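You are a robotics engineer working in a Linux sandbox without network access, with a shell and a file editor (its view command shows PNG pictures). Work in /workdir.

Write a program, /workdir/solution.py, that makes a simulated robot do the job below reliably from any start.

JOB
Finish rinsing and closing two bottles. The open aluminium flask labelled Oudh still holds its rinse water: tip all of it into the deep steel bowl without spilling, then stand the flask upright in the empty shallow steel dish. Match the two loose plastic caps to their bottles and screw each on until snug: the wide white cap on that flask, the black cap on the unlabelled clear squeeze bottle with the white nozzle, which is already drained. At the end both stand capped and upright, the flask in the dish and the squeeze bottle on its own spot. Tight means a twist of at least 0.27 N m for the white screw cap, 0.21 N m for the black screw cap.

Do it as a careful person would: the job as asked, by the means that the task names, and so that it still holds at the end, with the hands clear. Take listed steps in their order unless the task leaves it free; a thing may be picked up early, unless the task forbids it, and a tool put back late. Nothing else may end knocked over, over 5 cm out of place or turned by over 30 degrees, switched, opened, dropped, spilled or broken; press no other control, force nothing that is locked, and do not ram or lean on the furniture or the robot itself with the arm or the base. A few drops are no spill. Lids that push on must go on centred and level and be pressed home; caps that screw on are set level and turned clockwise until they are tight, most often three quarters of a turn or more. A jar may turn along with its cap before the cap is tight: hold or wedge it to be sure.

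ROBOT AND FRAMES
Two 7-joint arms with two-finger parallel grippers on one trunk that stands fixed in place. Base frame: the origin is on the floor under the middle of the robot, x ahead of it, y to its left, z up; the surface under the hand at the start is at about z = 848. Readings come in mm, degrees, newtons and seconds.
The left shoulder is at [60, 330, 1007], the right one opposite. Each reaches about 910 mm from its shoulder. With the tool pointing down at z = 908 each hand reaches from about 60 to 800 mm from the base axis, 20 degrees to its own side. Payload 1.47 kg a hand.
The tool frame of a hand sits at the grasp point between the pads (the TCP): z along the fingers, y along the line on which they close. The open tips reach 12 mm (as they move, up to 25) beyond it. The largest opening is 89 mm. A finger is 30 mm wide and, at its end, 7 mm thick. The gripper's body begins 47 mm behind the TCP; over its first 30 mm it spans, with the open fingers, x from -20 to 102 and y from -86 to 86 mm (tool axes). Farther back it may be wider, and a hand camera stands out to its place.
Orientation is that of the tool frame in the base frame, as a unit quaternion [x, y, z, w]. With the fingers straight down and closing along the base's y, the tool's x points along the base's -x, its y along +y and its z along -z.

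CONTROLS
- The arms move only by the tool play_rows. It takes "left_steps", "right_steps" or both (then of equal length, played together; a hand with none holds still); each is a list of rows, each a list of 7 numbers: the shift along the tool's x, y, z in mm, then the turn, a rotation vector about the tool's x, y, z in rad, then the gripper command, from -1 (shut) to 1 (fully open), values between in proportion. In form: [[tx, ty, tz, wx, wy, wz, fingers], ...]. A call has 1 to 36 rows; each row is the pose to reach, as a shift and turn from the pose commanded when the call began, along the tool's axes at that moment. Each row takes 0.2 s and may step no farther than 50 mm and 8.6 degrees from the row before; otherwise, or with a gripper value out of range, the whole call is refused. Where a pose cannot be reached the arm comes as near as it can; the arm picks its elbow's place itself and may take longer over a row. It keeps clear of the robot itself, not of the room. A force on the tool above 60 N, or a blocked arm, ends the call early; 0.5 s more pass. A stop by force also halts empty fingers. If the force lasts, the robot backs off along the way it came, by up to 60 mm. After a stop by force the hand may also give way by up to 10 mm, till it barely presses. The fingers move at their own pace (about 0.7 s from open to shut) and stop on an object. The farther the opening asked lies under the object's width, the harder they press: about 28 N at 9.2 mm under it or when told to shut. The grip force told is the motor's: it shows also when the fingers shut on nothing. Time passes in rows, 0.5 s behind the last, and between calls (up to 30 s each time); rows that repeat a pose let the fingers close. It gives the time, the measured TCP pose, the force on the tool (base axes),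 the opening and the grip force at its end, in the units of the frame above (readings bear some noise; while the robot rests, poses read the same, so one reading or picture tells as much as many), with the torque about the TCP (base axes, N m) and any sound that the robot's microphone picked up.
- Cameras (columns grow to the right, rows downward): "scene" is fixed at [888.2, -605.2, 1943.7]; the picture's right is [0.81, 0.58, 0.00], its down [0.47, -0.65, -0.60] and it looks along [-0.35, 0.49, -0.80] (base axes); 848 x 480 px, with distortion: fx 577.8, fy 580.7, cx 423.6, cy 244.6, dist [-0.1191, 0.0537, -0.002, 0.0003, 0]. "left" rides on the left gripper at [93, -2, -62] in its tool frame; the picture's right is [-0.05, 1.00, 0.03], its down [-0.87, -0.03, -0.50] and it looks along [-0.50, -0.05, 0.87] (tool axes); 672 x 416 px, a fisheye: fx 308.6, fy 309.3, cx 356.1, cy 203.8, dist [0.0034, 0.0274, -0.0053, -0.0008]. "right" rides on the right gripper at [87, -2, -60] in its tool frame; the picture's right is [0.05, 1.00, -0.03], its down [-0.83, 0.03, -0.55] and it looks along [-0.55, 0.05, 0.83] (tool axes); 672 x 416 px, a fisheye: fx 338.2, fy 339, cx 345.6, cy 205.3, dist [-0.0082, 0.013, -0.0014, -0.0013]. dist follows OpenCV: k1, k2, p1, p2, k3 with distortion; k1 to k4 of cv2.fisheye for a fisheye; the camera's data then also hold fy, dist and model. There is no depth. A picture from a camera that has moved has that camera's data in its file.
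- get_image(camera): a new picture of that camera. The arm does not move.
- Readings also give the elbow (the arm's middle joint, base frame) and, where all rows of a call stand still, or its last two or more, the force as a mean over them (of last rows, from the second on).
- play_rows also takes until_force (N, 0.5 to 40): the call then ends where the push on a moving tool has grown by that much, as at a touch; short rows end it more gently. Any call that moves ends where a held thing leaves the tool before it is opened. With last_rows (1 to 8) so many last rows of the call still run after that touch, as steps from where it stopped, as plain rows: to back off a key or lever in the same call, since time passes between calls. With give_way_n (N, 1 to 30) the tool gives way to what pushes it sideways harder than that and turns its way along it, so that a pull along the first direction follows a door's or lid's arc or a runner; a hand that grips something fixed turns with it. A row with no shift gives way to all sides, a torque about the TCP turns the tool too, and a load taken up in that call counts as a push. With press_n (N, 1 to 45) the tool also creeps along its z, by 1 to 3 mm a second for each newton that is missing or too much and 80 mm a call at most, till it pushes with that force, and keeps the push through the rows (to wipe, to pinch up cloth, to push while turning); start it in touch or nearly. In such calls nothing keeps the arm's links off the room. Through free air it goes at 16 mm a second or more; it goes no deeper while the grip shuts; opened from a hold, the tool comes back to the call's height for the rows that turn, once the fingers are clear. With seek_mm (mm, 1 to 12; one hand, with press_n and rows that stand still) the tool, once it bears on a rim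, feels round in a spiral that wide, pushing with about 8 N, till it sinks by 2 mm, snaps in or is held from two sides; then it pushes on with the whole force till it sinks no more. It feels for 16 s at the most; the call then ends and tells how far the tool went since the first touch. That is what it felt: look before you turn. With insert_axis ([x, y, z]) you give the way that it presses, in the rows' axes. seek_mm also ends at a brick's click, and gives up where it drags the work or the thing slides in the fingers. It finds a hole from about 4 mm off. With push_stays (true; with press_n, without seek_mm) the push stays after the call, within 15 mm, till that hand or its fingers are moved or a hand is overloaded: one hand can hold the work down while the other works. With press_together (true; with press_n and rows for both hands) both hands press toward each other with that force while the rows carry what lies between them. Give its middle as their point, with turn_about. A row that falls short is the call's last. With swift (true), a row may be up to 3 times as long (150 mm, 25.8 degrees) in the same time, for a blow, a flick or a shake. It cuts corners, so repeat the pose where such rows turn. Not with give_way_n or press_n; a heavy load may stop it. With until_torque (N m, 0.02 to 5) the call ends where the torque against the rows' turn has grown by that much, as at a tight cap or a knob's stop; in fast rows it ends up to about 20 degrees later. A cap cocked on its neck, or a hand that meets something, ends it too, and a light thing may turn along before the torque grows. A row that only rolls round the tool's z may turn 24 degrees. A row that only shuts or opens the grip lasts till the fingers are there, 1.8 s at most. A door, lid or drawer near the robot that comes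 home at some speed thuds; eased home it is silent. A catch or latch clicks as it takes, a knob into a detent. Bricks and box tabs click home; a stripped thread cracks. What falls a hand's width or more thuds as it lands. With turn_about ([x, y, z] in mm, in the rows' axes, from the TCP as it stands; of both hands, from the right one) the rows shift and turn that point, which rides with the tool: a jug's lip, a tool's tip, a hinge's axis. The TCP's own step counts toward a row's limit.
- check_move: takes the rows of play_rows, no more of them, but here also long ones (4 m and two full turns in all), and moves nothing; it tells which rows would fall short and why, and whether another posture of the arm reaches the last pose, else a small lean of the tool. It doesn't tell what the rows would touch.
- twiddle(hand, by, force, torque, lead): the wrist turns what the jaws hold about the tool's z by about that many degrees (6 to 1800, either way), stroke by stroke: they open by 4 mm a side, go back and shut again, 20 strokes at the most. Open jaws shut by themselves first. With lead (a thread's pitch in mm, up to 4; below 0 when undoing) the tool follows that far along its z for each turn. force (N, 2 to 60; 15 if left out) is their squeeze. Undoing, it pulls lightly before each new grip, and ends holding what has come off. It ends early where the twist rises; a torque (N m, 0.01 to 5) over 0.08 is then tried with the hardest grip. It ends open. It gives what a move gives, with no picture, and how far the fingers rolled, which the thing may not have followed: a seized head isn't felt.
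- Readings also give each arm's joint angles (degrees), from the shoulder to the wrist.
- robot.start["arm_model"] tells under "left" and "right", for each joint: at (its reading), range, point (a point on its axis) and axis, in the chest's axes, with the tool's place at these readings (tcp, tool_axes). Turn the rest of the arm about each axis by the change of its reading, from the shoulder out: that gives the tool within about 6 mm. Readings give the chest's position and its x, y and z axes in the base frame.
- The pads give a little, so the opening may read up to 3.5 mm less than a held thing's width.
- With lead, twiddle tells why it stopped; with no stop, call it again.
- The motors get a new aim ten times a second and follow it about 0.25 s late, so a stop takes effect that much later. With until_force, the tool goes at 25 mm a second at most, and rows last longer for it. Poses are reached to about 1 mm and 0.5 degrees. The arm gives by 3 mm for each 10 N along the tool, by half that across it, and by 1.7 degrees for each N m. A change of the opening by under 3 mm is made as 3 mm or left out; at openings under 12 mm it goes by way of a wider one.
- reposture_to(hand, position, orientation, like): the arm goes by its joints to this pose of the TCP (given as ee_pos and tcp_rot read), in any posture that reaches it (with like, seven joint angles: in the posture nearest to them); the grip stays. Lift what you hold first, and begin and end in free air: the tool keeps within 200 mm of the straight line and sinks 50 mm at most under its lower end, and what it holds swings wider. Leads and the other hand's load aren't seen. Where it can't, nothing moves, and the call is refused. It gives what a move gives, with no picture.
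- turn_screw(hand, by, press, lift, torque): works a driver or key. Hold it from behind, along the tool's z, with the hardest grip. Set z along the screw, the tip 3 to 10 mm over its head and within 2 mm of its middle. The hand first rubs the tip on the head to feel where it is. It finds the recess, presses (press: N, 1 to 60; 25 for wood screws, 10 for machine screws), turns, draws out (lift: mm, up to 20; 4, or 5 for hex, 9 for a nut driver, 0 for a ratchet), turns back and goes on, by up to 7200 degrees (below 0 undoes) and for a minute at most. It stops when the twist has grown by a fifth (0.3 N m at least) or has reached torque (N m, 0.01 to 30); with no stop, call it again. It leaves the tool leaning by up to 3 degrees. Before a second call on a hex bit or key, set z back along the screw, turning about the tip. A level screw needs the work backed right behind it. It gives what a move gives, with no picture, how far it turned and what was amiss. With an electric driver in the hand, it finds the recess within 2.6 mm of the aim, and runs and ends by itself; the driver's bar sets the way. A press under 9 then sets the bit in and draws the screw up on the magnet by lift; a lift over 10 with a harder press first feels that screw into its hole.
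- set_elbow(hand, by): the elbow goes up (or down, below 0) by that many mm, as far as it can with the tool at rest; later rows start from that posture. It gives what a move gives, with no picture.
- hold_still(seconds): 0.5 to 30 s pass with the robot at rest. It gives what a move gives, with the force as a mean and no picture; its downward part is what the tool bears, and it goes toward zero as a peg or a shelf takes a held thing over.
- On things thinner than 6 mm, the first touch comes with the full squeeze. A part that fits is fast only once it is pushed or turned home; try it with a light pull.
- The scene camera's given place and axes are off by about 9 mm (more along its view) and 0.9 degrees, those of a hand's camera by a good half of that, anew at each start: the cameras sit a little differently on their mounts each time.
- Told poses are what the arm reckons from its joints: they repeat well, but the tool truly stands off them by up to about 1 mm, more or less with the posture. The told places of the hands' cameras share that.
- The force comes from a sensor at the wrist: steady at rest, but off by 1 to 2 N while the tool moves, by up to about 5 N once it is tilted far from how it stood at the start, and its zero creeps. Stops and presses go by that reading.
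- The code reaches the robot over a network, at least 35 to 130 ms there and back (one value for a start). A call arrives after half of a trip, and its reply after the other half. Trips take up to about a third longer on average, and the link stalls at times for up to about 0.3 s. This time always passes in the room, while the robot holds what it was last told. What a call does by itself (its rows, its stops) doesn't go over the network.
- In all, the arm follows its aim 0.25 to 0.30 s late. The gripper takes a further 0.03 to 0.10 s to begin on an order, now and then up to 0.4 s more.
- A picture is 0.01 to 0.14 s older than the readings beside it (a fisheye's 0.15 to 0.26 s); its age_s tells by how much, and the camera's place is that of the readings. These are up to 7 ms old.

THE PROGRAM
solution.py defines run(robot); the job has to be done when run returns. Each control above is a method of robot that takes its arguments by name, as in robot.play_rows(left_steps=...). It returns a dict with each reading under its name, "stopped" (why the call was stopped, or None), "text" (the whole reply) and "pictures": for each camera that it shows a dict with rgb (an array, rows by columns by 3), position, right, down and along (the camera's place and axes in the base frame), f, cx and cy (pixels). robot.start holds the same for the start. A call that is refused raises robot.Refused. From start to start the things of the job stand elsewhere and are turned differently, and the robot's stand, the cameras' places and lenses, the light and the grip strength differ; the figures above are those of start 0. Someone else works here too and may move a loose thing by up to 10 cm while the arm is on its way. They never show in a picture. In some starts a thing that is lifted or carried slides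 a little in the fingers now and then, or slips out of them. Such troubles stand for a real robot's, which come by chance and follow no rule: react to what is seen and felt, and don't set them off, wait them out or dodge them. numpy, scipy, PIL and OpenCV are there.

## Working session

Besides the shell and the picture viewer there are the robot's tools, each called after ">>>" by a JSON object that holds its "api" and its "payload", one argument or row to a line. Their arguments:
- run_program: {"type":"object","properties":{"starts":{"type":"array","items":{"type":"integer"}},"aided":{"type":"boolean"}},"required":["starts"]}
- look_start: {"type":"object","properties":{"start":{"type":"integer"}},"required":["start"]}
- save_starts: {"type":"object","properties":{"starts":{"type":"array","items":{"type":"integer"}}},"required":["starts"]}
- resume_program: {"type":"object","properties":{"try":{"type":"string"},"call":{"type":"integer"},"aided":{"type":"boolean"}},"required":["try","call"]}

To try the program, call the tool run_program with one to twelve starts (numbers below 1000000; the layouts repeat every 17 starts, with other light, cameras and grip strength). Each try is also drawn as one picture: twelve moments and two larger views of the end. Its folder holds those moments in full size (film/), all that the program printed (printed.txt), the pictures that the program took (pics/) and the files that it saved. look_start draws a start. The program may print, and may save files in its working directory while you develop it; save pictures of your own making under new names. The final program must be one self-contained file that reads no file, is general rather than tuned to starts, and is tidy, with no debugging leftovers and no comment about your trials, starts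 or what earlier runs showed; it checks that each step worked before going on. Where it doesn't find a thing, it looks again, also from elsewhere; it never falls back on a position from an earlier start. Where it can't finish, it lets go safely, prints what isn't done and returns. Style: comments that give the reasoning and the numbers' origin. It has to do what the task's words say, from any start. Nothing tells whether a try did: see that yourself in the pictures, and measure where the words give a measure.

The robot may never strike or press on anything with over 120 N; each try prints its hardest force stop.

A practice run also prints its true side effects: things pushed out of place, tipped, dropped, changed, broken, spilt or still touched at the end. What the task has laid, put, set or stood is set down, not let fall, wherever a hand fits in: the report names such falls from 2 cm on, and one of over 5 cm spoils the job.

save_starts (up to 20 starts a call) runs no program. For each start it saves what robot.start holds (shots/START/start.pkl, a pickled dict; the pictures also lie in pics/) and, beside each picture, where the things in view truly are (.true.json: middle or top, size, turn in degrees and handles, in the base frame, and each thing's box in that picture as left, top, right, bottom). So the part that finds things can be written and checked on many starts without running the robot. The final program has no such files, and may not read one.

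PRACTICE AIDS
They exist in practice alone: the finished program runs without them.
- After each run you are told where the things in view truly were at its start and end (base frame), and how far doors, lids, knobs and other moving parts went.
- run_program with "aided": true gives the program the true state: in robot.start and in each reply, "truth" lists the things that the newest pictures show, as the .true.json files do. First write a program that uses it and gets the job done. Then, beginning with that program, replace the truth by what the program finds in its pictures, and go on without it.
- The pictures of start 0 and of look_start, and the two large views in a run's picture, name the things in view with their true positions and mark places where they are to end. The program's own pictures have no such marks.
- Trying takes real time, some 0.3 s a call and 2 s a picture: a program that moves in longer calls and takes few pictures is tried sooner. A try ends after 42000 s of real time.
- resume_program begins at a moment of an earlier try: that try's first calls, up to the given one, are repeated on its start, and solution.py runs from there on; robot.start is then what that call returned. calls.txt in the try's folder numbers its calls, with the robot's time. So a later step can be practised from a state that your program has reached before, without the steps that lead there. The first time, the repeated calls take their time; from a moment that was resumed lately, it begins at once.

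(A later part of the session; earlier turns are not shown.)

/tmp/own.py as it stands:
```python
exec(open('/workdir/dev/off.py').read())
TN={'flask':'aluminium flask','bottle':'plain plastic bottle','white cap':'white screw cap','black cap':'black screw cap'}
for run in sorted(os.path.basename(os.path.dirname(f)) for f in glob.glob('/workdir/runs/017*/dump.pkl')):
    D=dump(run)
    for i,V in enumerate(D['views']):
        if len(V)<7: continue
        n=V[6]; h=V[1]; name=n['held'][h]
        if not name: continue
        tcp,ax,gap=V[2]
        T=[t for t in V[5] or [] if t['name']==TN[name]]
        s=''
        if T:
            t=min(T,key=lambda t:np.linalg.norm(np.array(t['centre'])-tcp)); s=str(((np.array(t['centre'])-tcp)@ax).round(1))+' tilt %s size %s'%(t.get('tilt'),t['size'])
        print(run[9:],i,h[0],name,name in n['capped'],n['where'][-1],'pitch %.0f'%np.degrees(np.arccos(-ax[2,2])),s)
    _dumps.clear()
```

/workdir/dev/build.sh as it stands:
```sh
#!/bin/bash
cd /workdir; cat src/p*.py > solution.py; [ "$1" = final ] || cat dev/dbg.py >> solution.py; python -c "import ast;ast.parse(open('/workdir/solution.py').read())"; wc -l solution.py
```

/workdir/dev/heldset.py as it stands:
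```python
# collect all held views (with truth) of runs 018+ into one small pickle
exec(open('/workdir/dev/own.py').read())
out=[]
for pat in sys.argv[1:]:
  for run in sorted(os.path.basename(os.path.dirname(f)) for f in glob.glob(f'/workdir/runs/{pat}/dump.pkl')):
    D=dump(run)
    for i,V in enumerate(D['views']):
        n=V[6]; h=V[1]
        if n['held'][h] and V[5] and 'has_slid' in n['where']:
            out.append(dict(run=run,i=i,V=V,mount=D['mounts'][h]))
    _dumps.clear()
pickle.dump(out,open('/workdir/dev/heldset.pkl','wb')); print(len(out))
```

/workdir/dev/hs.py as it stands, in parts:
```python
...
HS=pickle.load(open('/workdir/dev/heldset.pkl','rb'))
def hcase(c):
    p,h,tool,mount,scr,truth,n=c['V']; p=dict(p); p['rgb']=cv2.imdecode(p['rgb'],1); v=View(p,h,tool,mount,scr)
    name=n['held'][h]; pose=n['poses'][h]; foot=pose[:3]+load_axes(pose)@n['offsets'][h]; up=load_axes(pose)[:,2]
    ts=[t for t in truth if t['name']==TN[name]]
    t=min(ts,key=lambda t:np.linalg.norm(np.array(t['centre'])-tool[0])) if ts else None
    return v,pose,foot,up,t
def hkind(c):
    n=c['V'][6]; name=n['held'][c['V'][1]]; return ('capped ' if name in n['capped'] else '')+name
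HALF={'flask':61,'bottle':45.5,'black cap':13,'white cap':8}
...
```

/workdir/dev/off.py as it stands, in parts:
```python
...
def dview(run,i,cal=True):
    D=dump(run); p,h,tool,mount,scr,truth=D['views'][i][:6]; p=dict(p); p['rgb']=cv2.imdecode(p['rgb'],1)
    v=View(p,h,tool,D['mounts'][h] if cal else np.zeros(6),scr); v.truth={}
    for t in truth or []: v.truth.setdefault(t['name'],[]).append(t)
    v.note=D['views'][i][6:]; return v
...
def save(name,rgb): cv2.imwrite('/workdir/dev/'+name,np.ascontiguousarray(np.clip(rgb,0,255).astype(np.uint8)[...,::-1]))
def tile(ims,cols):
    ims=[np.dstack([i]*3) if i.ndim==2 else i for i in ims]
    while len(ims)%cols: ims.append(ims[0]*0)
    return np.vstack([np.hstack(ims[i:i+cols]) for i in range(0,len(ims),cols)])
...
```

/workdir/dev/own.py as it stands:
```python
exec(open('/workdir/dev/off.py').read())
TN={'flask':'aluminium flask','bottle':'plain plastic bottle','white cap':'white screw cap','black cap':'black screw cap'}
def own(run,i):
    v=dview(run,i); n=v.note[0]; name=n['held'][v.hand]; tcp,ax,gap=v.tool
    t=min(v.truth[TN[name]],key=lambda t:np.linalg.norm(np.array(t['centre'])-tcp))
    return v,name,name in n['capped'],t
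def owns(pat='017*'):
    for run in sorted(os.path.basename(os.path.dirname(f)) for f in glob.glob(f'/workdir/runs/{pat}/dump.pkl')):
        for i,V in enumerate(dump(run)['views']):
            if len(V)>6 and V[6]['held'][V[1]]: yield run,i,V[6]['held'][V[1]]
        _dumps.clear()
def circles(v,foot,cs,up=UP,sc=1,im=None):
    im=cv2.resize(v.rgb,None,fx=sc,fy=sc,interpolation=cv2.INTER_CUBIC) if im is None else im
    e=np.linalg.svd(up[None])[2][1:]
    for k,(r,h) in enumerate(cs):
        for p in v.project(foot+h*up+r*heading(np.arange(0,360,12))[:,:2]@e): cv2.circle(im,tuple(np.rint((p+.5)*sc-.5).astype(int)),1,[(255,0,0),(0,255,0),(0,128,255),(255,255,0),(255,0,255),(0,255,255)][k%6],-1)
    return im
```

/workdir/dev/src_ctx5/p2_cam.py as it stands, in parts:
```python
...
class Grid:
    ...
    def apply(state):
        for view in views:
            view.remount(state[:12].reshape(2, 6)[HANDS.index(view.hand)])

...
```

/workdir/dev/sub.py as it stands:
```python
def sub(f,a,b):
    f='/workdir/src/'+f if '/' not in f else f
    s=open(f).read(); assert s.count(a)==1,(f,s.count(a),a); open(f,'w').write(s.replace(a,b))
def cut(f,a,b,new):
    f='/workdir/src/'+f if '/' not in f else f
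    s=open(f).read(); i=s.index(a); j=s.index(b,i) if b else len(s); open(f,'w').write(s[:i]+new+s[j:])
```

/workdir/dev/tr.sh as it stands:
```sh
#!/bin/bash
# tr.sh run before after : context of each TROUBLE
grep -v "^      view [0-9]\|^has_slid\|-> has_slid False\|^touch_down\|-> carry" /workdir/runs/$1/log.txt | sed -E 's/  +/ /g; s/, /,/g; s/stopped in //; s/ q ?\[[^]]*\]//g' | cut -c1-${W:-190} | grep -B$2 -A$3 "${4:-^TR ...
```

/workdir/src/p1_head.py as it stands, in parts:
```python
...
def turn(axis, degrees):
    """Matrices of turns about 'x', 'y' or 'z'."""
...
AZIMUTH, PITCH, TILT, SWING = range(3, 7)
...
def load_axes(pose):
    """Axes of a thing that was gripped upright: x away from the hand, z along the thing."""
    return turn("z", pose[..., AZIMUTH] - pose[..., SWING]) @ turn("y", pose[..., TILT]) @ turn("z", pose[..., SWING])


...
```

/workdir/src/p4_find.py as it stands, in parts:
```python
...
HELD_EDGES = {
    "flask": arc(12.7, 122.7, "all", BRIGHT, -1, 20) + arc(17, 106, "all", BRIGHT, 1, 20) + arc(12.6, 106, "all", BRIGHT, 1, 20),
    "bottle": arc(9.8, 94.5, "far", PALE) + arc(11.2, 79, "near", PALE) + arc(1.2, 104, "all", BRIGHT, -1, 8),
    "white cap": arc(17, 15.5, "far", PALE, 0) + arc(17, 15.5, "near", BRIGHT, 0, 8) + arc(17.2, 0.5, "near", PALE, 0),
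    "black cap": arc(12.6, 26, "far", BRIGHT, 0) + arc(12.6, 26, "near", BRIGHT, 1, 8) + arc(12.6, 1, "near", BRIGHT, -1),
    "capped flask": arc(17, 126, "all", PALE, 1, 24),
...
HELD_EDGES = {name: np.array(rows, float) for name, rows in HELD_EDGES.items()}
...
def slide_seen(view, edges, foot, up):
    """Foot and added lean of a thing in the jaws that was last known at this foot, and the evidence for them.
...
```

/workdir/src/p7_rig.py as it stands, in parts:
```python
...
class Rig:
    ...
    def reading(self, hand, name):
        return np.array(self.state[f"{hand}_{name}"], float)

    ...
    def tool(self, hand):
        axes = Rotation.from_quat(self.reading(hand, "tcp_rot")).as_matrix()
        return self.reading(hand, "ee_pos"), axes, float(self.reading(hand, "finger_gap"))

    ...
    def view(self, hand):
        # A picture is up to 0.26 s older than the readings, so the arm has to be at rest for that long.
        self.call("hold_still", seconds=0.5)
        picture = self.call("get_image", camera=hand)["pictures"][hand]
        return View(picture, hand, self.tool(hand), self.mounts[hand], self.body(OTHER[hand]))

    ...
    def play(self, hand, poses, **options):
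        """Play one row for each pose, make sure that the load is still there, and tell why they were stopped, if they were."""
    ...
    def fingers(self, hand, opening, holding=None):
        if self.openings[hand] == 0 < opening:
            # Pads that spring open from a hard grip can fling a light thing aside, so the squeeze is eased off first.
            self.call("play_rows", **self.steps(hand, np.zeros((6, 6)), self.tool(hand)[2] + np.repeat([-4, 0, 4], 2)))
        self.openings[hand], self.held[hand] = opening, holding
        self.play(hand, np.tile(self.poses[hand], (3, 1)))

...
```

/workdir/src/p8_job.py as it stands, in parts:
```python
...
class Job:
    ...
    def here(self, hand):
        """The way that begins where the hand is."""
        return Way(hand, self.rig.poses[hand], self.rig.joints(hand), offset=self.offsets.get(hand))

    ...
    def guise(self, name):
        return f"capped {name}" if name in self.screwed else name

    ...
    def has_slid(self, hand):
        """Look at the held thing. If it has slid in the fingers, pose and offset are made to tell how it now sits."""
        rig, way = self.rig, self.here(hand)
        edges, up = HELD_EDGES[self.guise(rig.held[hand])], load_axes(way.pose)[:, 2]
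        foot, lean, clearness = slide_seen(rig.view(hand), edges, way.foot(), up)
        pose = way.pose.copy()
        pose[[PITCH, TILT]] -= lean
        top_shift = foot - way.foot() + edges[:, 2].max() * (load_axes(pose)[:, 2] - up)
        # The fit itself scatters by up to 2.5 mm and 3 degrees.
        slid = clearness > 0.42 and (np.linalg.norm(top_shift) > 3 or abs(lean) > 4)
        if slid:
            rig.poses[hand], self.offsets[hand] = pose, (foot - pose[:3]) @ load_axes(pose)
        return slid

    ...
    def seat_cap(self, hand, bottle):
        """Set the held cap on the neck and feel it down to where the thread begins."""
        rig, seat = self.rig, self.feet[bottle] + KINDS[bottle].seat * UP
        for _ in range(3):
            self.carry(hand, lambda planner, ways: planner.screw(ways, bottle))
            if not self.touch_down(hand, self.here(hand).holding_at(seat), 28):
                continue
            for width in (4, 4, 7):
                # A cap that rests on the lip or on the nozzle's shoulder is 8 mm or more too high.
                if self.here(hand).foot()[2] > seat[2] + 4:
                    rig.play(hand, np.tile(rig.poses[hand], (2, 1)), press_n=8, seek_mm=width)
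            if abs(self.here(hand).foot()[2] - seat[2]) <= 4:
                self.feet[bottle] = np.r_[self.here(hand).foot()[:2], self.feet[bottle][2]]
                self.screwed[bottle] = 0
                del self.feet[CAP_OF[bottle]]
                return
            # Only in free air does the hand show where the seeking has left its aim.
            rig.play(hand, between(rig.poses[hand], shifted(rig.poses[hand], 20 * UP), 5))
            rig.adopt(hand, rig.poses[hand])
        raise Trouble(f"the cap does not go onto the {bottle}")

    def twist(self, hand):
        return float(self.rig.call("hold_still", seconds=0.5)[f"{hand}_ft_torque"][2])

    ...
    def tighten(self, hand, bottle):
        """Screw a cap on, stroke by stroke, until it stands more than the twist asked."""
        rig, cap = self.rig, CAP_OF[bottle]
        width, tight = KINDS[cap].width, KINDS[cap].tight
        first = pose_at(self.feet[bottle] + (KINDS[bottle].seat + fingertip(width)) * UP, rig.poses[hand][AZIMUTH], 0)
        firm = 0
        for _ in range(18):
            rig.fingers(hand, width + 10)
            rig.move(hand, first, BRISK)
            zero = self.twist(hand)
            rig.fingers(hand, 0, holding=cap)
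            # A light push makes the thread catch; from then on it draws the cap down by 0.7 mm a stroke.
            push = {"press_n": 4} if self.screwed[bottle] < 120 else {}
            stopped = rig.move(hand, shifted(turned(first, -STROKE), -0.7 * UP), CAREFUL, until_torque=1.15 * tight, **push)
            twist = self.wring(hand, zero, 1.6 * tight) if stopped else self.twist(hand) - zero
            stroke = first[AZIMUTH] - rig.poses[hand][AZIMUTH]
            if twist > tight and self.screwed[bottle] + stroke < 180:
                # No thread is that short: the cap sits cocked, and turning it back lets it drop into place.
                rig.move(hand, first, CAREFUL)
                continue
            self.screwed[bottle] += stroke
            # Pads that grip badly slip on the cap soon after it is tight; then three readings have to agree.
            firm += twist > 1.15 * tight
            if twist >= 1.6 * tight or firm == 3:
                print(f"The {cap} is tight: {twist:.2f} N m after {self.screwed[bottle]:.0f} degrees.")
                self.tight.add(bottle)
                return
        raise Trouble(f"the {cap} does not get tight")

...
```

```bash
cd /workdir && W=150 dev/tr.sh 028_start106 32 40 "^tighten .* bottle" | grep -v "hold_s"; echo ----; W=170 dev/tr.sh 028_start106 12 1 "^TROUBLE the left hand does"; grep -A3 "^find white" runs/028_start106/log.txt | grep -v "^find"
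```

```text
has_moved bottle view95
 refine ['bottle'] [ 396.1 -169.1 840.5] -> [ 396. -169.6 840.5] 0.69
 -> has_moved True
 434 t918 play_r l [ 399.1 -163.3 891.8] yaw 239.9 F [-0.5,0.4,0.8] T [0.08,-0.01,0.2] g 88.7 {'until_force': 6} 
 435 t920 play_r l [ 399.2 -163.1 892. ] yaw 240.0 F [-0.4,0.6,0.6] T [0.05,0.02,0.21] g 43.9 
take Way(right 3.7 grip [460,-225,869,-72,0,0,0] | approach [460,-225,1091,-72,0,0,0] | lift [460,-225,1039,-72,0,0,0] | cross [396,-169,1039,-72,0,0,
approach Way(right 3.7 grip [460,-225,869,-72,0,0,0] | approach [460,-225,1091,-72,0,0,0] | lift [460,-225,1039,-72,0,0,0] | cross [396,-169,1039,-72,
 436 t923 repost r [ 460.8 -224.7 1090.5] yaw -72.2 F [-0.5,0.5,0.7] T [-0.08,-0.09,0.04] g 88.7 
 437 t924 play_r r [ 460.7 -225. 1090.4] yaw -72.0 F [-0.6,0.7,0.5] T [-0.1,-0.1,0.04] g 50.0 
 438 t927 play_r r [ 460.2 -224.9 938.6] yaw -72.0 F [-0.1,0.6,0.8] T [-0.1,-0.03,0.05] g 50.0 
has_moved black cap view96
 refine ['black cap'] [ 460.3 -225.1 840.5] -> [ 460.8 -225.7 840.5] 0.88
 -> has_moved True
 441 t930 play_r r [ 460.5 -225.9 898.3] yaw -72.0 F [-0.5,0.5,0.3] T [-0.1,-0.07,0.05] g 50.0 
 442 t931 play_r r [ 460.8 -225.7 875.3] yaw -72.0 F [-0.4,0.8,0.9] T [-0.13,-0.07,0.05] g 50.0 {'until_force': 5} 
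 443 t934 play_r r [ 460.9 -225.9 863.7] yaw -72.0 F [-0.2,0.6,0.8] T [-0.1,-0.06,0.05] g 50.0 {'until_force': 3} row 11 (right hand): the force on th
 -> touch_down True
 444 t935 play_r r [ 460.7 -225.7 867.2] yaw -72.0 F [-0.4,0.6,0.3] T [-0.1,-0.07,0.04] g 50.0 
 445 t937 play_r r [ 460.7 -225.7 867.1] yaw -72.0 F [-0.3,0.5,0.5] T [-0.08,-0.05,0.04] g 25.8 
seat_cap right bottle
carry right .
 446 t941 play_r r [ 460.7 -225.8 1037.3] yaw -72.0 F [-0.7,0.7,0.2] T [-0.12,-0.11,0.03] g 25.8 
 slide [ 0.5 0. -0. ] 1.0 0.46
 449 t944 play_r r [ 395.2 -169.3 1037.1] yaw -72.0 F [-0.4,0.5,0.5] T [-0.09,-0.07,0.05] g 25.8 
 slide [-1.6 1.4 0.6] 0.0 0.59
 452 t948 play_r r [ 395.3 -169.7 979.4] yaw -72.0 F [-0.4,0.9,0.7] T [-0.15,-0.07,0.04] g 25.8 {'until_force': 5} 
 453 t953 play_r r [ 396.1 -169.7 958.6] yaw -72.0 F [-0.4,0.7,0.7] T [-0.11,-0.07,0.04] g 25.8 {'until_force': 3} row 18 (right hand): the force on t
 -> touch_down True
 454 t970 play_r r [ 392.8 -171.2 951.2] yaw -72.0 F [5.1,3.0,7.8] T [-0.06,-0.07,0.02] g 25.8 {'press_n': 8,'seek_mm': 4} {'the right tool went since
tighten right bottle
 455 t974 play_r r [ 393.5 -170.3 951.3] yaw -72.0 F [1.1,1.1,-0.1] T [-0.1,-0.06,0.04] g 29.9 
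 456 t975 play_r r [ 390.9 -172.9 947.3] yaw -72.0 F [1.8,0.5,2.7] T [0.04,-0.19,0.05] g 36.4 
 457 t976 play_r r [ 390.9 -173.3 946.6] yaw -72.0 F [2.1,0.4,2.6] T [0.05,-0.24,0.04] g 36.4 
 459 t979 play_r r [ 392.8 -172.7 947.1] yaw -72.0 F [5.6,1.0,2.9] T [-0.09,-0.25,0.02] g 25.2 
 460 t984 play_r r [ 390.8 -172.1 946.6] yaw 208.1 F [2.1,3.4,3.0] T [0.02,-0.25,0.04] g 25.2 {'until_torque': 0.24149999999999996,'press_n': 4} 
 462 t988 play_r r [ 390.6 -171.9 946.6] yaw 208.1 F [-0.9,0.2,0.4] T [-0.04,-0.13,0.04] g 29.2 
 463 t990 play_r r [ 390.6 -171.9 946.6] yaw 208.1 F [-0.9,0.1,0.4] T [-0.03,-0.14,0.04] g 36.4 
 464 t993 play_r r [ 390.1 -172.6 946.7] yaw -72.0 F [1.5,0.7,-0.7] T [-0.08,-0.2,0.02] g 36.7 
 466 t996 play_r r [ 391.2 -172.9 947.6] yaw -72.0 F [5.7,2.0,0.8] T [-0.13,-0.3,0.03] g 25.8 
 467 t1001 play_r r [ 391.2 -171.8 946.1] yaw 208.3 F [3.1,3.7,3.4] T [0.22,-0.18,0.03] g 25.8 {'until_torque': 0.24149999999999996,'press_n': 4} 
 469 t1005 play_r r [ 391.5 -171.4 946.2] yaw 208.2 F [-0.6,0.2,0.3] T [-0.03,-0.09,0.03] g 29.9 
 470 t1007 play_r r [ 391.5 -171.4 946.2] yaw 208.2 F [-0.4,0.1,0.3] T [-0.02,-0.06,0.03] g 36.0 
 471 t1010 play_r r [ 389.9 -172.9 946.3] yaw -71.9 F [2.4,0.9,-0.2] T [-0.05,-0.13,0.03] g 36.4 
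 473 t1013 play_r r [ 391.4 -172.1 947.1] yaw -71.8 F [5.9,2.0,0.5] T [-0.05,-0.2,0.03] g 25.8 
 474 t1018 play_r r [ 391.2 -171.9 946.6] yaw 208.2 F [4.3,3.3,0.6] T [0.12,-0.23,0.04] g 25.8 {'until_torque': 0.24149999999999996} 
 476 t1022 play_r r [ 391.2 -171.5 946.5] yaw 208.2 F [-0.8,0.6,0.6] T [-0.09,-0.12,0.03] g 29.9 
 477 t1023 play_r r [ 391.2 -171.5 946.5] yaw 208.2 F [-0.7,0.4,0.7] T [-0.07,-0.11,0.03] g 36.0 
 478 t1027 play_r r [ 389.8 -173.4 947.4] yaw -71.8 F [2.3,1.0,0.0] T [-0.03,-0.15,0.02] g 36.4 
 480 t1029 play_r r [ 391.6 -172.9 947.7] yaw -71.8 F [6.4,1.4,0.4] T [-0.04,-0.3,0.01] g 25.2 
 481 t1035 play_r r [ 391. -171.7 947.2] yaw 208.2 F [3.9,2.7,0.9] T [0.14,-0.26,0.03] g 25.2 {'until_torque': 0.24149999999999996} 
 483 t1039 play_r r [ 391.1 -171.5 947.4] yaw 208.0 F [-0.6,0.1,0.6] T [-0.03,-0.09,0.03] g 29.6 
 484 t1040 play_r r [ 391.1 -171.5 947.4] yaw 208.0 F [-0.7,0.2,0.5] T [-0.05,-0.1,0.03] g 36.4 
 485 t1044 play_r r [ 389.7 -173.1 947.1] yaw -72.0 F [2.5,0.2,0.1] T [-0.07,-0.16,0.01] g 37.1 
 487 t1046 play_r r [ 391.9 -173.1 948.2] yaw -71.9 F [5.6,1.1,0.8] T [-0.07,-0.33,0.01] g 25.2 
 488 t1051 play_r r [ 390.7 -172.1 947.2] yaw 208.2 F [3.2,2.5,0.5] T [0.19,-0.23,0.03] g 25.2 {'until_torque': 0.24149999999999996} 
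 490 t1055 play_r r [ 390.4 -171.9 947.3] yaw 208.1 F [-0.8,0.2,0.6] T [-0.05,-0.13,0.02] g 29.6 
 491 t1057 play_r r [ 390.4 -171.9 947.3] yaw 208.1 F [-0.6,0.2,0.7] T [-0.04,-0.1,0.02] g 36.4 
 492 t1060 play_r r [ 389.8 -173.4 946.8] yaw -71.8 F [1.9,0.5,-0.2] T [-0.07,-0.18,0.0] g 37.1 
 494 t1063 play_r r [ 391.4 -173. 947.7] yaw -71.7 F [5.5,0.9,0.5] T [-0.05,-0.31,0.01] g 25.8 
----
has_moved white cap view32
 refine ['white cap'] [755.5 104. 711.1] -> [756.4 103.6 711.1] 0.89
 -> has_moved True
 128 t286 play_r l [752. 103.8 767.5] yaw -0.2 F [0.3,-0.3,0.0] T [0.03,0.06,0.03] g 56.8 
 129 t288 play_r l [752.1 103.8 744.8] yaw -0.2 F [0.3,-0.2,-0.1] T [0.02,0.05,0.03] g 56.8 {'until_force': 5} 
 130 t290 play_r l [752.6 103.9 734.9] yaw -0.2 F [0.4,0.0,0.2] T [0.01,0.05,0.03] g 56.8 {'until_force': 3} row 10 (left hand): the force on the tool changed by as much 
 -> touch_down True
 131 t291 play_r l [752.7 103.8 737.7] yaw -0.2 F [0.5,-0.1,-0.1] T [0.01,0.07,0.01] g 56.8 
 132 t293 play_r l [752.7 103.7 738.1] yaw -0.2 F [0.5,-0.2,0.0] T [0.03,0.06,0.02] g 33.3 
put left [696. 52. 711.1]
carry left . None
 133 t295 play_r l [752.2 103.4 804. ] yaw -0.2 F [0.3,-0.4,-0.4] T [0.07,0.04,0.03] g 0.0 row 7 (left hand): the held thing left the tool; the commanded pose is now the 
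TROUBLE the left hand does not hold the white cap: its opening reads 0 mm
clear_hands
        refine ['white cap'] [756.  104.  711.1] -> [755.5 104.  711.1] 0.78
  -> find [755.5 104.  711.1]
--
        refine ['white cap'] [768.  104.  711.6] -> [767.6 103.  711.6] 0.85
  -> find [767.6 103.  711.6]
```

```bash
cd /workdir && cat > dev/seeks.py <<'EOF'
import glob,re,sys,numpy as np
np.set_printoptions(precision=1,suppress=True,sign=' ',floatmode='fixed')
def P(l):
    m=re.match(r'\s+(\d+) t(\d+) (\w+) (\w) \[(.*?)\] yaw (\S+) F \[(.*?)\] T \[(.*?)\] g (\S+)',l)
    return m and dict(n=int(m[1]),t=int(m[2]),c=m[3],h=m[4],p=np.array(m[5].split(),float),yaw=float(m[6]),F=np.array(m[7].split(','),float),T=np.array(m[8].split(','),float),g=float(m[9]),l=l)
for f in sorted(sum((glob.glob(f'/workdir/runs/{p}/log.txt') for p in sys.argv[1:]),[])):
    L=open(f).read().split('\n')
    for i,l in enumerate(L):
        if l.startswith('seat_cap'):
            j=next((k for k in range(i,len(L)) if L[k].startswith(('tighten','TROUBLE'))),None)
            if j is None or L[j].startswith('TROUBLE'): continue
            A=[x for x in map(P,L[i:j]) if x]; B=[x for x in map(P,L[j:j+30]) if x]
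            k=max(n for n,a in enumerate(A) if "'until_force': 3" in a['l']); F0=A[k-1]['F']
            g=next(b for b in B if b['g']<34.9 and b['c']=='play_r' and B[B.index(b)-1]['c']=='hold_s') if 0 else [b for n,b in enumerate(B) if n and B[n-1]['c']=='hold_s'][0]
            s=' '.join('%ds d%s F%s %s'%(a['t']-A[n-1]['t'],a['p']-A[k]['p'],(a['F']-F0)[:2],re.sub(r'.*?seek_mm.: \d\}','',a['l'])[:0]) for n,a in enumerate(A) if 'seek_mm' in a['l'])
            print(f.split('/')[-2][:3],f.split('start')[-1][:-8].rjust(3),l.split()[-1][0],'n%d'%A[k]['n'],s or 'direct','| regrip d',(g['p']-A[k]['p'])[:2],'F',(g['F']-F0)[:2])
EOF
python dev/seeks.py "018*" "019*" "024*" "028*"; grep -h "seek_mm" runs/028*/log.txt | sed 's/.*seek_mm//' | cut -c1-260 | head -8
```

```text
018   0 f n145 7s d[ 3.3 -0.4 -9.5] F[-0.6 -0.1]  | regrip d [ 3.3 -0.3] F [-0.3 -0.2]
018   0 b n256 13s d[ -1.0  -0.4 -10.2] F[-0.6  0.5]  | regrip d [-0.8 -0.4] F [ 0.0  0.0]
018  10 f n124 6s d[-1.2  1.4 -9.3] F[ 0.7  0.0]  | regrip d [-1.1  1.4] F [ 0.3  0.1]
018  10 b n240 11s d[ -1.2  -1.4 -10.0] F[ 0.8 -0.7]  | regrip d [-3.6 -2.2] F [ 2.0  2.0]
018  12 f n212 5s d[-1.0 -1.2 -9.3] F[ 1.0 -0.2]  | regrip d [-1.0 -1.0] F [ 0.3  0.1]
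018  12 b n302 7s d[  2.2   0.7 -10.4] F[ 0.2 -0.4]  | regrip d [ 2.6  0.5] F [ 0.6 -0.1]
018  13 f n145 6s d[ 2.6 -1.3 -9.3] F[-0.6 -0.3]  | regrip d [ 2.9 -1.5] F [ 0.5 -0.4]
018  13 b n238 4s d[-0.1 -1.0 -7.7] F[ 0.9  0.1]  | regrip d [ 1.6 -2.4] F [-1.4 -0.5]
018   4 f n291 15s d[ 1.7  1.5 -9.0] F[ 0.1 -0.7]  | regrip d [ 1.6  1.3] F [-0.2 -0.3]
018   4 b n464 3s d[  0.6   1.1 -10.0] F[ 0.2  0.0]  | regrip d [ 0.7  0.9] F [-0.1 -0.1]
018   6 f n144 10s d[ 0.4 -4.3 -9.6] F[ 0.7  0.7]  | regrip d [ 0.8 -4.0] F [-0.1  0.0]
018   6 b n238 4s d[  1.4  -1.6 -10.2] F[ 0.5  0.0]  | regrip d [ 1.3 -2.6] F [ 0.5  0.0]
019  11 f n124 direct | regrip d [-0.1  0.2] F [ 0.0 -0.1]
019  11 b n235 12s d[  1.8  -2.2 -10.1] F[-0.2 -0.6]  | regrip d [ 1.9 -2.2] F [ 0.2 -0.2]
019  14 f n145 direct | regrip d [-0.2  0.6] F [ 0.0 -0.3]
019  14 b n232 direct | regrip d [-0.2  0.5] F [ 0.2 -0.1]
019  15 f n145 3s d[ 0.6 -1.1 -9.2] F[ 0.7  0.3]  | regrip d [ 1.0 -1.2] F [ 0.6 -0.4]
019  15 b n235 3s d[  0.2   0.8 -10.2] F[ 0.6  0.8]  | regrip d [ 0.4  0.7] F [ 0.2 -0.3]
019  16 f n124 5s d[ 1.5 -2.1 -9.5] F[-0.8 -0.3]  | regrip d [ 1.6 -1.8] F [-0.5  0.1]
019  16 b n235 10s d[  1.1  -1.2 -10.1] F[ 0.2  0.7]  | regrip d [ 1.1 -1.1] F [-0.4  0.3]
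019  18 f n145 7s d[ 1.3 -2.1 -9.4] F[ 1.3  0.3]  | regrip d [ 1.1 -1.7] F [ 0.8  0.2]
019  18 b n235 7s d[-2.0 -2.1 -7.2] F[ 0.6  0.5]  | regrip d [-2.0 -1.8] F [-0.2  0.1]
019  20 f n133 5s d[ 1.6 -1.2 -9.3] F[-0.7 -0.5]  | regrip d [ 1.9 -1.8] F [-0.9  1.3]
019  20 b n244 6s d[  2.6  -0.4 -10.2] F[-1.1 -0.9]  | regrip d [ 2.6 -0.5] F [-0.7 -0.2]
024  19 f n125 5s d[-1.1 -1.4 -9.1] F[ 0.5  0.0]  | regrip d [-1.0 -1.5] F [ 0.0  0.0]
024  19 b n244 6s d[  2.5   0.0 -10.2] F[ 0.3  0.2]  | regrip d [ 2.3  0.2] F [ 0.1  0.1]
024  21 f n173 direct | regrip d [-0.5  0.5] F [-0.3 -0.9]
024  21 b n269 4s d[-2.2 -1.2 -7.2] F[ 1.2  0.2]  | regrip d [-1.9 -1.1] F [ 0.5 -0.1]
024  22 f n147 direct | regrip d [ 0.0  0.5] F [-0.3 -0.9]
024  22 b n241 6s d[ 0.8 -1.4 -7.0] F[-0.1  0.9]  | regrip d [ 1.3 -2.1] F [-0.2  0.0]
024  24 f n125 4s d[ 0.1  2.2 -9.3] F[ 0.0 -0.1]  | regrip d [ 0.5  1.9] F [-0.5  0.3]
024  24 b n244 10s d[  1.2   0.0 -10.0] F[ 0.6 -0.1]  | regrip d [ 1.3  0.1] F [ 0.3  0.1]
024  25 f n125 direct | regrip d [-0.1 -0.6] F [ 0.9  0.3]
024  25 b n244 13s d[  0.5  -2.2 -10.1] F[ 0.5 -0.4]  | regrip d [ 0.8 -2.2] F [ 0.7  0.1]
024  26 f n156 12s d[ 0.8 -4.3 -9.2] F[-0.5  1.0]  | regrip d [-3.5 -3.6] F [-0.2 -0.4]
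024  26 b n253 3s d[ 0.4 -0.6 -7.2] F[ 0.8  0.3]  | regrip d [ 0.3 -0.3] F [ 0.1  0.1]
028 101 f n125 6s d[-1.6  1.6 -9.3] F[ 0.6  0.0]  | regrip d [-1.6  2.0] F [-0.2 -0.2]
028 101 b n264 14s d[-0.3 -2.9 -6.1] F[ 1.1  0.7]  | regrip d [ 0.2 -3.1] F [-0.1 -0.2]
028 102 f n147 15s d[ 2.4 -1.8 -9.4] F[-0.3 -0.8]  | regrip d [ 2.2 -1.9] F [-0.3 -0.2]
028 102 b n248 direct | regrip d [-0.3  0.3] F [ 0.5 -0.2]
028 103 f n153 4s d[ 1.1 -2.1 -9.4] F[ 0.2  0.2]  | regrip d [-0.3 -1.4] F [-0.1 -0.2]
028 103 b n268 5s d[  0.1  -1.6 -10.3] F[ 0.3  0.3]  | regrip d [-0.2 -1.5] F [-0.3  0.1]
028 104 f n125 direct | regrip d [ 0.1 -0.1] F [ 0.5 -0.1]
028 104 b n243 16s d[  3.2  -3.7 -10.1] F[ 0.3 -0.1]  | regrip d [ 3.2 -3.8] F [-0.5  0.3]
028 105 f n125 direct | regrip d [-0.1  0.0] F [ 0.1 -0.2]
028 105 b n241 4s d[ 1.1 -0.3 -7.1] F[-0.1 -0.6]  | regrip d [ 2.6 -1.0] F [ 0.1 -0.1]
028 106 f n248 18s d[ 1.0 -1.3 -9.5] F[ 1.8 -1.1]  | regrip d [-0.6 -1.0] F [-0.4 -0.8]
028 106 b n453 17s d[-3.3 -1.5 -7.4] F[ 5.5  2.1]  | regrip d [-3.3 -3.0] F [ 6.0  0.1]
': 4} stopped in row 2 (right hand): it sank and bears again, or is held from two sides; the commanded pose is now t {'the right tool went since the first touch': [-2.0, 1.1, -9.4]}
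': 4} stopped in row 2 (right hand): it sank and bears again, or is held from two sides; the commanded pose is now t {'the right tool went since the first touch': [-1.0, -3.6, -6.1]}
': 4} stopped in row 2 (left hand): it sank and bears again, or is held from two sides; the commanded pose is now th {'the left tool went since the first touch': [1.8, -1.1, -9.3]}
': 4} stopped in row 2 (left hand): it sank and bears again, or is held from two sides; the commanded pose is now th {'the left tool went since the first touch': [0.6, -1.6, -9.3]}
': 4} stopped in row 2 (right hand): it sank and bears again, or is held from two sides; the commanded pose is now t {'the right tool went since the first touch': [-0.5, -1.7, -10.2]}
': 4} stopped in row 2 (left hand): it sank and bears again, or is held from two sides; the commanded pose is now th {'the left tool went since the first touch': [2.7, -3.0, -10.2]}
': 4} stopped in row 2 (left hand): it sank and bears again, or is held from two sides; the commanded pose is now th {'the left tool went since the first touch': [0.6, 0.0, -7.2]}
': 4}  {'the left tool went since the first touch': [0.7, -0.8, 0.0]}
```

```bash
cd /workdir && grep "seek_mm" runs/028_start106/log.txt | sed 's/.*seek_mm//' | cut -c1-200; cat > /tmp/a.py <<'EOF'
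exec(open('/workdir/dev/own.py').read())
run='028_start106'; ims=[]
for i in (69,70,71,72,73,74,75,76):
    v=dview(run,i); n=v.note[0]
    if not n['held'][v.hand]: continue
    pose=n['poses'][v.hand]; foot=pose[:3]+load_axes(pose)@n['offsets'][v.hand]; up=load_axes(pose)[:,2]
    v.rgb=(255*(v.rgb/255)**0.6).astype(np.uint8)
    im=circles(v,foot,[(12.6,26),(12.6,1)],up,2)
    ims.append(im[400:760,520:860])
save('m.png',tile(ims,4))
EOF
python /tmp/a.py
```

```text
': 4}  {'the left tool went since the first touch': [0.7, -0.8, 0.0]}
': 4}  {'the right tool went since the first touch': [-2.7, -1.6, 0.1]}
```

View /workdir/dev/m.png

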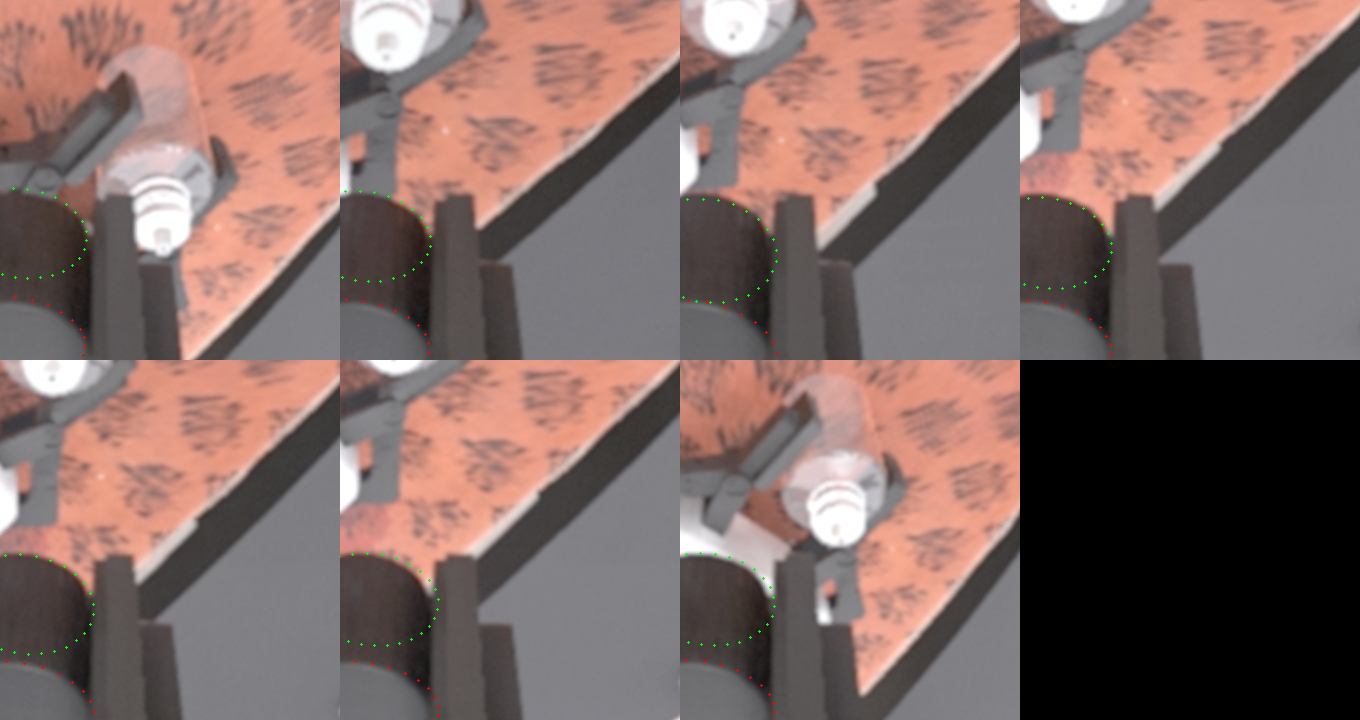

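```bash
cd /workdir && sed -i "s/ and V\[5\] and / and /" dev/heldset.py && sed -i "s/for t in truth if/for t in truth or [] if/" dev/hs.py && python dev/heldset.py "018*" "019*" "024*" "027*" "028*" && cat > /tmp/a.py <<'EOF'
exec(open('/workdir/dev/hs.py').read())
for kind,E in HELD_EDGES.items():
    rows=[]
    for c in HS:
        if hkind(c)!=kind: continue
        v,pose,foot,up,t=hcase(c); f,lean,cl=slide_seen(v,E,foot,up); u=Rotation.from_rotvec(np.radians(lean)*v.tool[1][:,1]).apply(up)
        H=np.array([E[:,2].min(),E[:,2].max()])[:,None]; a=foot+H*up-v.place; b=f+H*u-v.place; D=np.linalg.norm(a,axis=1)
        across=np.linalg.norm(np.cross(a,b),axis=1)/np.linalg.norm(b,axis=1); along=(np.linalg.norm(b,axis=1)-D)[1]
        rows.append([across.max(),along,100*along/D[1],lean,cl])
        if across.max()>2.2 or abs(along)>3 or abs(lean)>3.5: print('  ',c['run'],c['i'],'across',across.round(1),'along %.1f (%.0f%%)'%(along,100*along/D[1]),'lean',lean,'%.2f'%cl, t and ((t['centre']-(foot+HALF[kind.replace('capped ','')]*up))@turn('z',pose[3])).round(0),t and t['tilt'])
    print(kind,len(rows),'median',np.median(rows,0),'p90',np.percentile(np.abs(rows),90,axis=0))
EOF
python /tmp/a.py
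```

```text
438
   018_start12 23 across [1.4 2.9] along 3.5 (10%) lean 5.0 0.56 [-1.  2. -1.] 3
   018_start4 25 across [2.6 2.8] along -1.5 (-3%) lean 1.0 0.69 [-2. -0. -0.] 0
   018_start4 32 across [10.7 11. ] along 3.9 (9%) lean 1.0 0.56 [-4.  0. -4.] 5
   019_start20 20 across [ 8.9 10.3] along 7.3 (13%) lean 5.0 0.74 [-4.  0. -9.] 6
   019_start20 22 across [4.6 5.2] along 6.2 (10%) lean 3.0 0.68 [-2. -0. -4.] 4
   019_start20 26 across [0.9 2.2] along 2.5 (4%) lean 5.0 0.65 [ 1. -0. -1.] 5
   024_start26 29 across [1.6 1. ] along 4.7 (9%) lean 2.0 0.50 [-1.  2. -0.] 0
   027_start27 64 across [3.1 2.7] along 0.7 (1%) lean -2.0 0.62 [-3.  0. -1.] 0
   027_start27 66 across [2.8 2.6] along 0.5 (1%) lean -1.0 0.61 [-3.  0. -1.] 0
   027_start27 67 across [2.5 2.3] along 0.3 (1%) lean -1.0 0.61 [-2.  1. -0.] 0
   027_start28 62 across [2.8 2.8] along -0.1 (-0%) lean 0.0 0.69 [-3.  0. -1.] 0
   027_start28 63 across [3. 3.] along 0.1 (0%) lean 0.0 0.70 [-3.  0. -1.] 0
   027_start28 64 across [3. 3.] along 0.1 (0%) lean 0.0 0.67 [-2. -0. -1.] 0
   027_start28 66 across [2.8 2.8] along 0.5 (1%) lean 0.0 0.68 [-2. -0. -1.] 0
   027_start28 67 across [2.9 2.9] along -0.1 (-0%) lean 0.0 0.67 [-3. -1. -1.] 0
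   027_start29 62 across [2.2 2.3] along 2.3 (5%) lean -1.0 0.67 [1. 0. 0.] 2
   027_start30 62 across [3.3 3.5] along 2.3 (6%) lean -2.0 0.65 [2. 0. 1.] 2
flask 188 median [0.81 0.38 0.89 0.   0.67] p90 [1.91 1.79 3.97 2.   0.7 ]
bottle 24 median [ 0.91 -1.22 -1.99 -1.    0.76] p90 [1.47 2.08 3.44 1.7  0.81]
   018_start4 45 across [5.6 5.5] along -2.1 (-2%) lean -2.0 0.47 [ 1. -0.  7.] 0
   024_start26 36 across [0.4 0.7] along 5.5 (5%) lean 0.0 0.59 [-3.  2. -2.] 0
   027_start27 93 across [2.2 1.9] along 2.1 (2%) lean -1.0 0.50 [-3.  1.  1.] 0
   028_start106 53 across [0.8 1. ] along 3.2 (3%) lean 0.0 0.67 None None
white cap 74 median [0.71 0.83 0.73 0.   0.56] p90 [1.35 2.29 1.96 1.   0.61]
   018_start10 43 across [1.1 1. ] along 3.0 (3%) lean 1.0 0.62 [-1. -2.  0.] 0
   018_start13 45 across [2.9 2.1] along -1.5 (-1%) lean -4.0 0.42 [-0. -1. -0.] 0
   019_start15 44 across [1.5 1. ] along 0.3 (0%) lean 4.0 0.50 [ 0. -1.  1.] 0
   019_start16 44 across [2.3 2.2] along 1.8 (2%) lean -3.0 0.44 [-2. -2. -1.] 0
   028_start103 46 across [2.9 2.9] along 0.3 (0%) lean 0.0 0.45 None None
   028_start104 44 across [2.  1.6] along 0.4 (0%) lean -4.0 0.50 None None
   028_start106 70 across [3.1 2.3] along -8.4 (-7%) lean -7.0 0.49 None None
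   028_start106 71 across [1.6 1.5] along 9.7 (9%) lean 5.0 0.55 None None
   028_start106 72 across [0.4 1. ] along -8.3 (-7%) lean -2.0 0.63 None None
   028_start106 73 across [1.2 1.1] along 5.0 (5%) lean 3.0 0.56 None None
black cap 85 median [1.04 0.34 0.32 0.   0.56] p90 [1.76 2.45 2.27 2.   0.7 ]
   018_start4 74 across [0.8 0.8] along 3.0 (7%) lean -3.0 0.80 [-7.  1. -1.] 10
capped flask 36 median [0.7  0.16 0.37 0.   0.8 ] p90 [1.09 1.19 2.86 2.   0.84]
   019_start11 47 across [7. 7.] along 0.9 (1%) lean 5.0 0.75 [-4.  0. -2.] 2
   019_start11 49 across [3.8 3.8] along -4.1 (-6%) lean -3.0 0.75 [-7. -1.  5.] 3
   019_start11 50 across [0.6 0.6] along 0.8 (1%) lean -9.0 0.75 [-9.  1.  2.] 9
   019_start20 51 across [3.9 3.9] along 1.6 (3%) lean -1.0 0.78 [ 1. -1.  0.] 3
capped bottle 31 median [ 0.86  0.98  1.6  -1.    0.77] p90 [1.53 1.97 3.04 3.   0.83]
```

```bash
cd /workdir && cat > /tmp/e.py <<'EOF'
exec(open('/workdir/dev/sub.py').read())
cut('p8_job.py','''        rig, way = self.rig, self.here(hand)
        edges, up''','''        if slid:''','''        rig, way, view = self.rig, self.here(hand), self.rig.view(hand)
        edges, up = HELD_EDGES[self.guise(rig.held[hand])], load_axes(way.pose)[:, 2]
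        foot, lean, clearness = slide_seen(view, edges, way.foot(), up)
        pose = way.pose.copy()
        pose[[PITCH, TILT]] -= lean
        known, seen = np.array([way.foot(), foot]) + edges[:, 2].max() * np.array([up, load_axes(pose)[:, 2]]) - view.place
        ratio = seen @ known / (known @ known)
        # The fit of the top itself scatters by up to 3.5 mm across the line of sight, and by a tenth of it along.
        slid = clearness > 0.42 and math.hypot(np.linalg.norm(seen - ratio * known) / 3.5, (ratio - 1) / 0.1) > 1
''')
sub('p8_job.py','''            for width in (4, 4, 7):
                # A cap that rests on the lip or on the nozzle's shoulder is 8 mm or more too high.
                if self.here(hand).foot()[2] > seat[2] + 4:
                    rig.play(hand, np.tile(rig.poses[hand], (2, 1)), press_n=8, seek_mm=width)
''','''            # A plain push comes first, since feeling round with a cap that has slipped on would drag the bottle.
            for rows, seek in ((8, {}), (2, {"seek_mm": 4}), (2, {"seek_mm": 4}), (2, {"seek_mm": 7})):
                # A cap that rests on the lip or on the nozzle's shoulder is 7 mm or more too high.
                if self.here(hand).foot()[2] > seat[2] + 4:
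                    rig.play(hand, np.tile(rig.poses[hand], (rows, 1)), press_n=8, **seek)
''')
sub('p8_job.py','''            zero = self.twist(hand)
            rig.fingers(hand, 0, holding=cap)
''','''            zero, unloaded = self.twist(hand), rig.reading(hand, "wrist_force")
            rig.fingers(hand, 0, holding=cap)
            # Jaws that close off the cap's axis are pulled toward it; both arms together give by 0.5 mm a newton.
            first[:2] += 0.5 * (rig.reading(hand, "wrist_force") - unloaded)[:2].clip(-4, 4)
''')
EOF
python /tmp/e.py; dev/build.sh
```

```text
1632 solution.py
```

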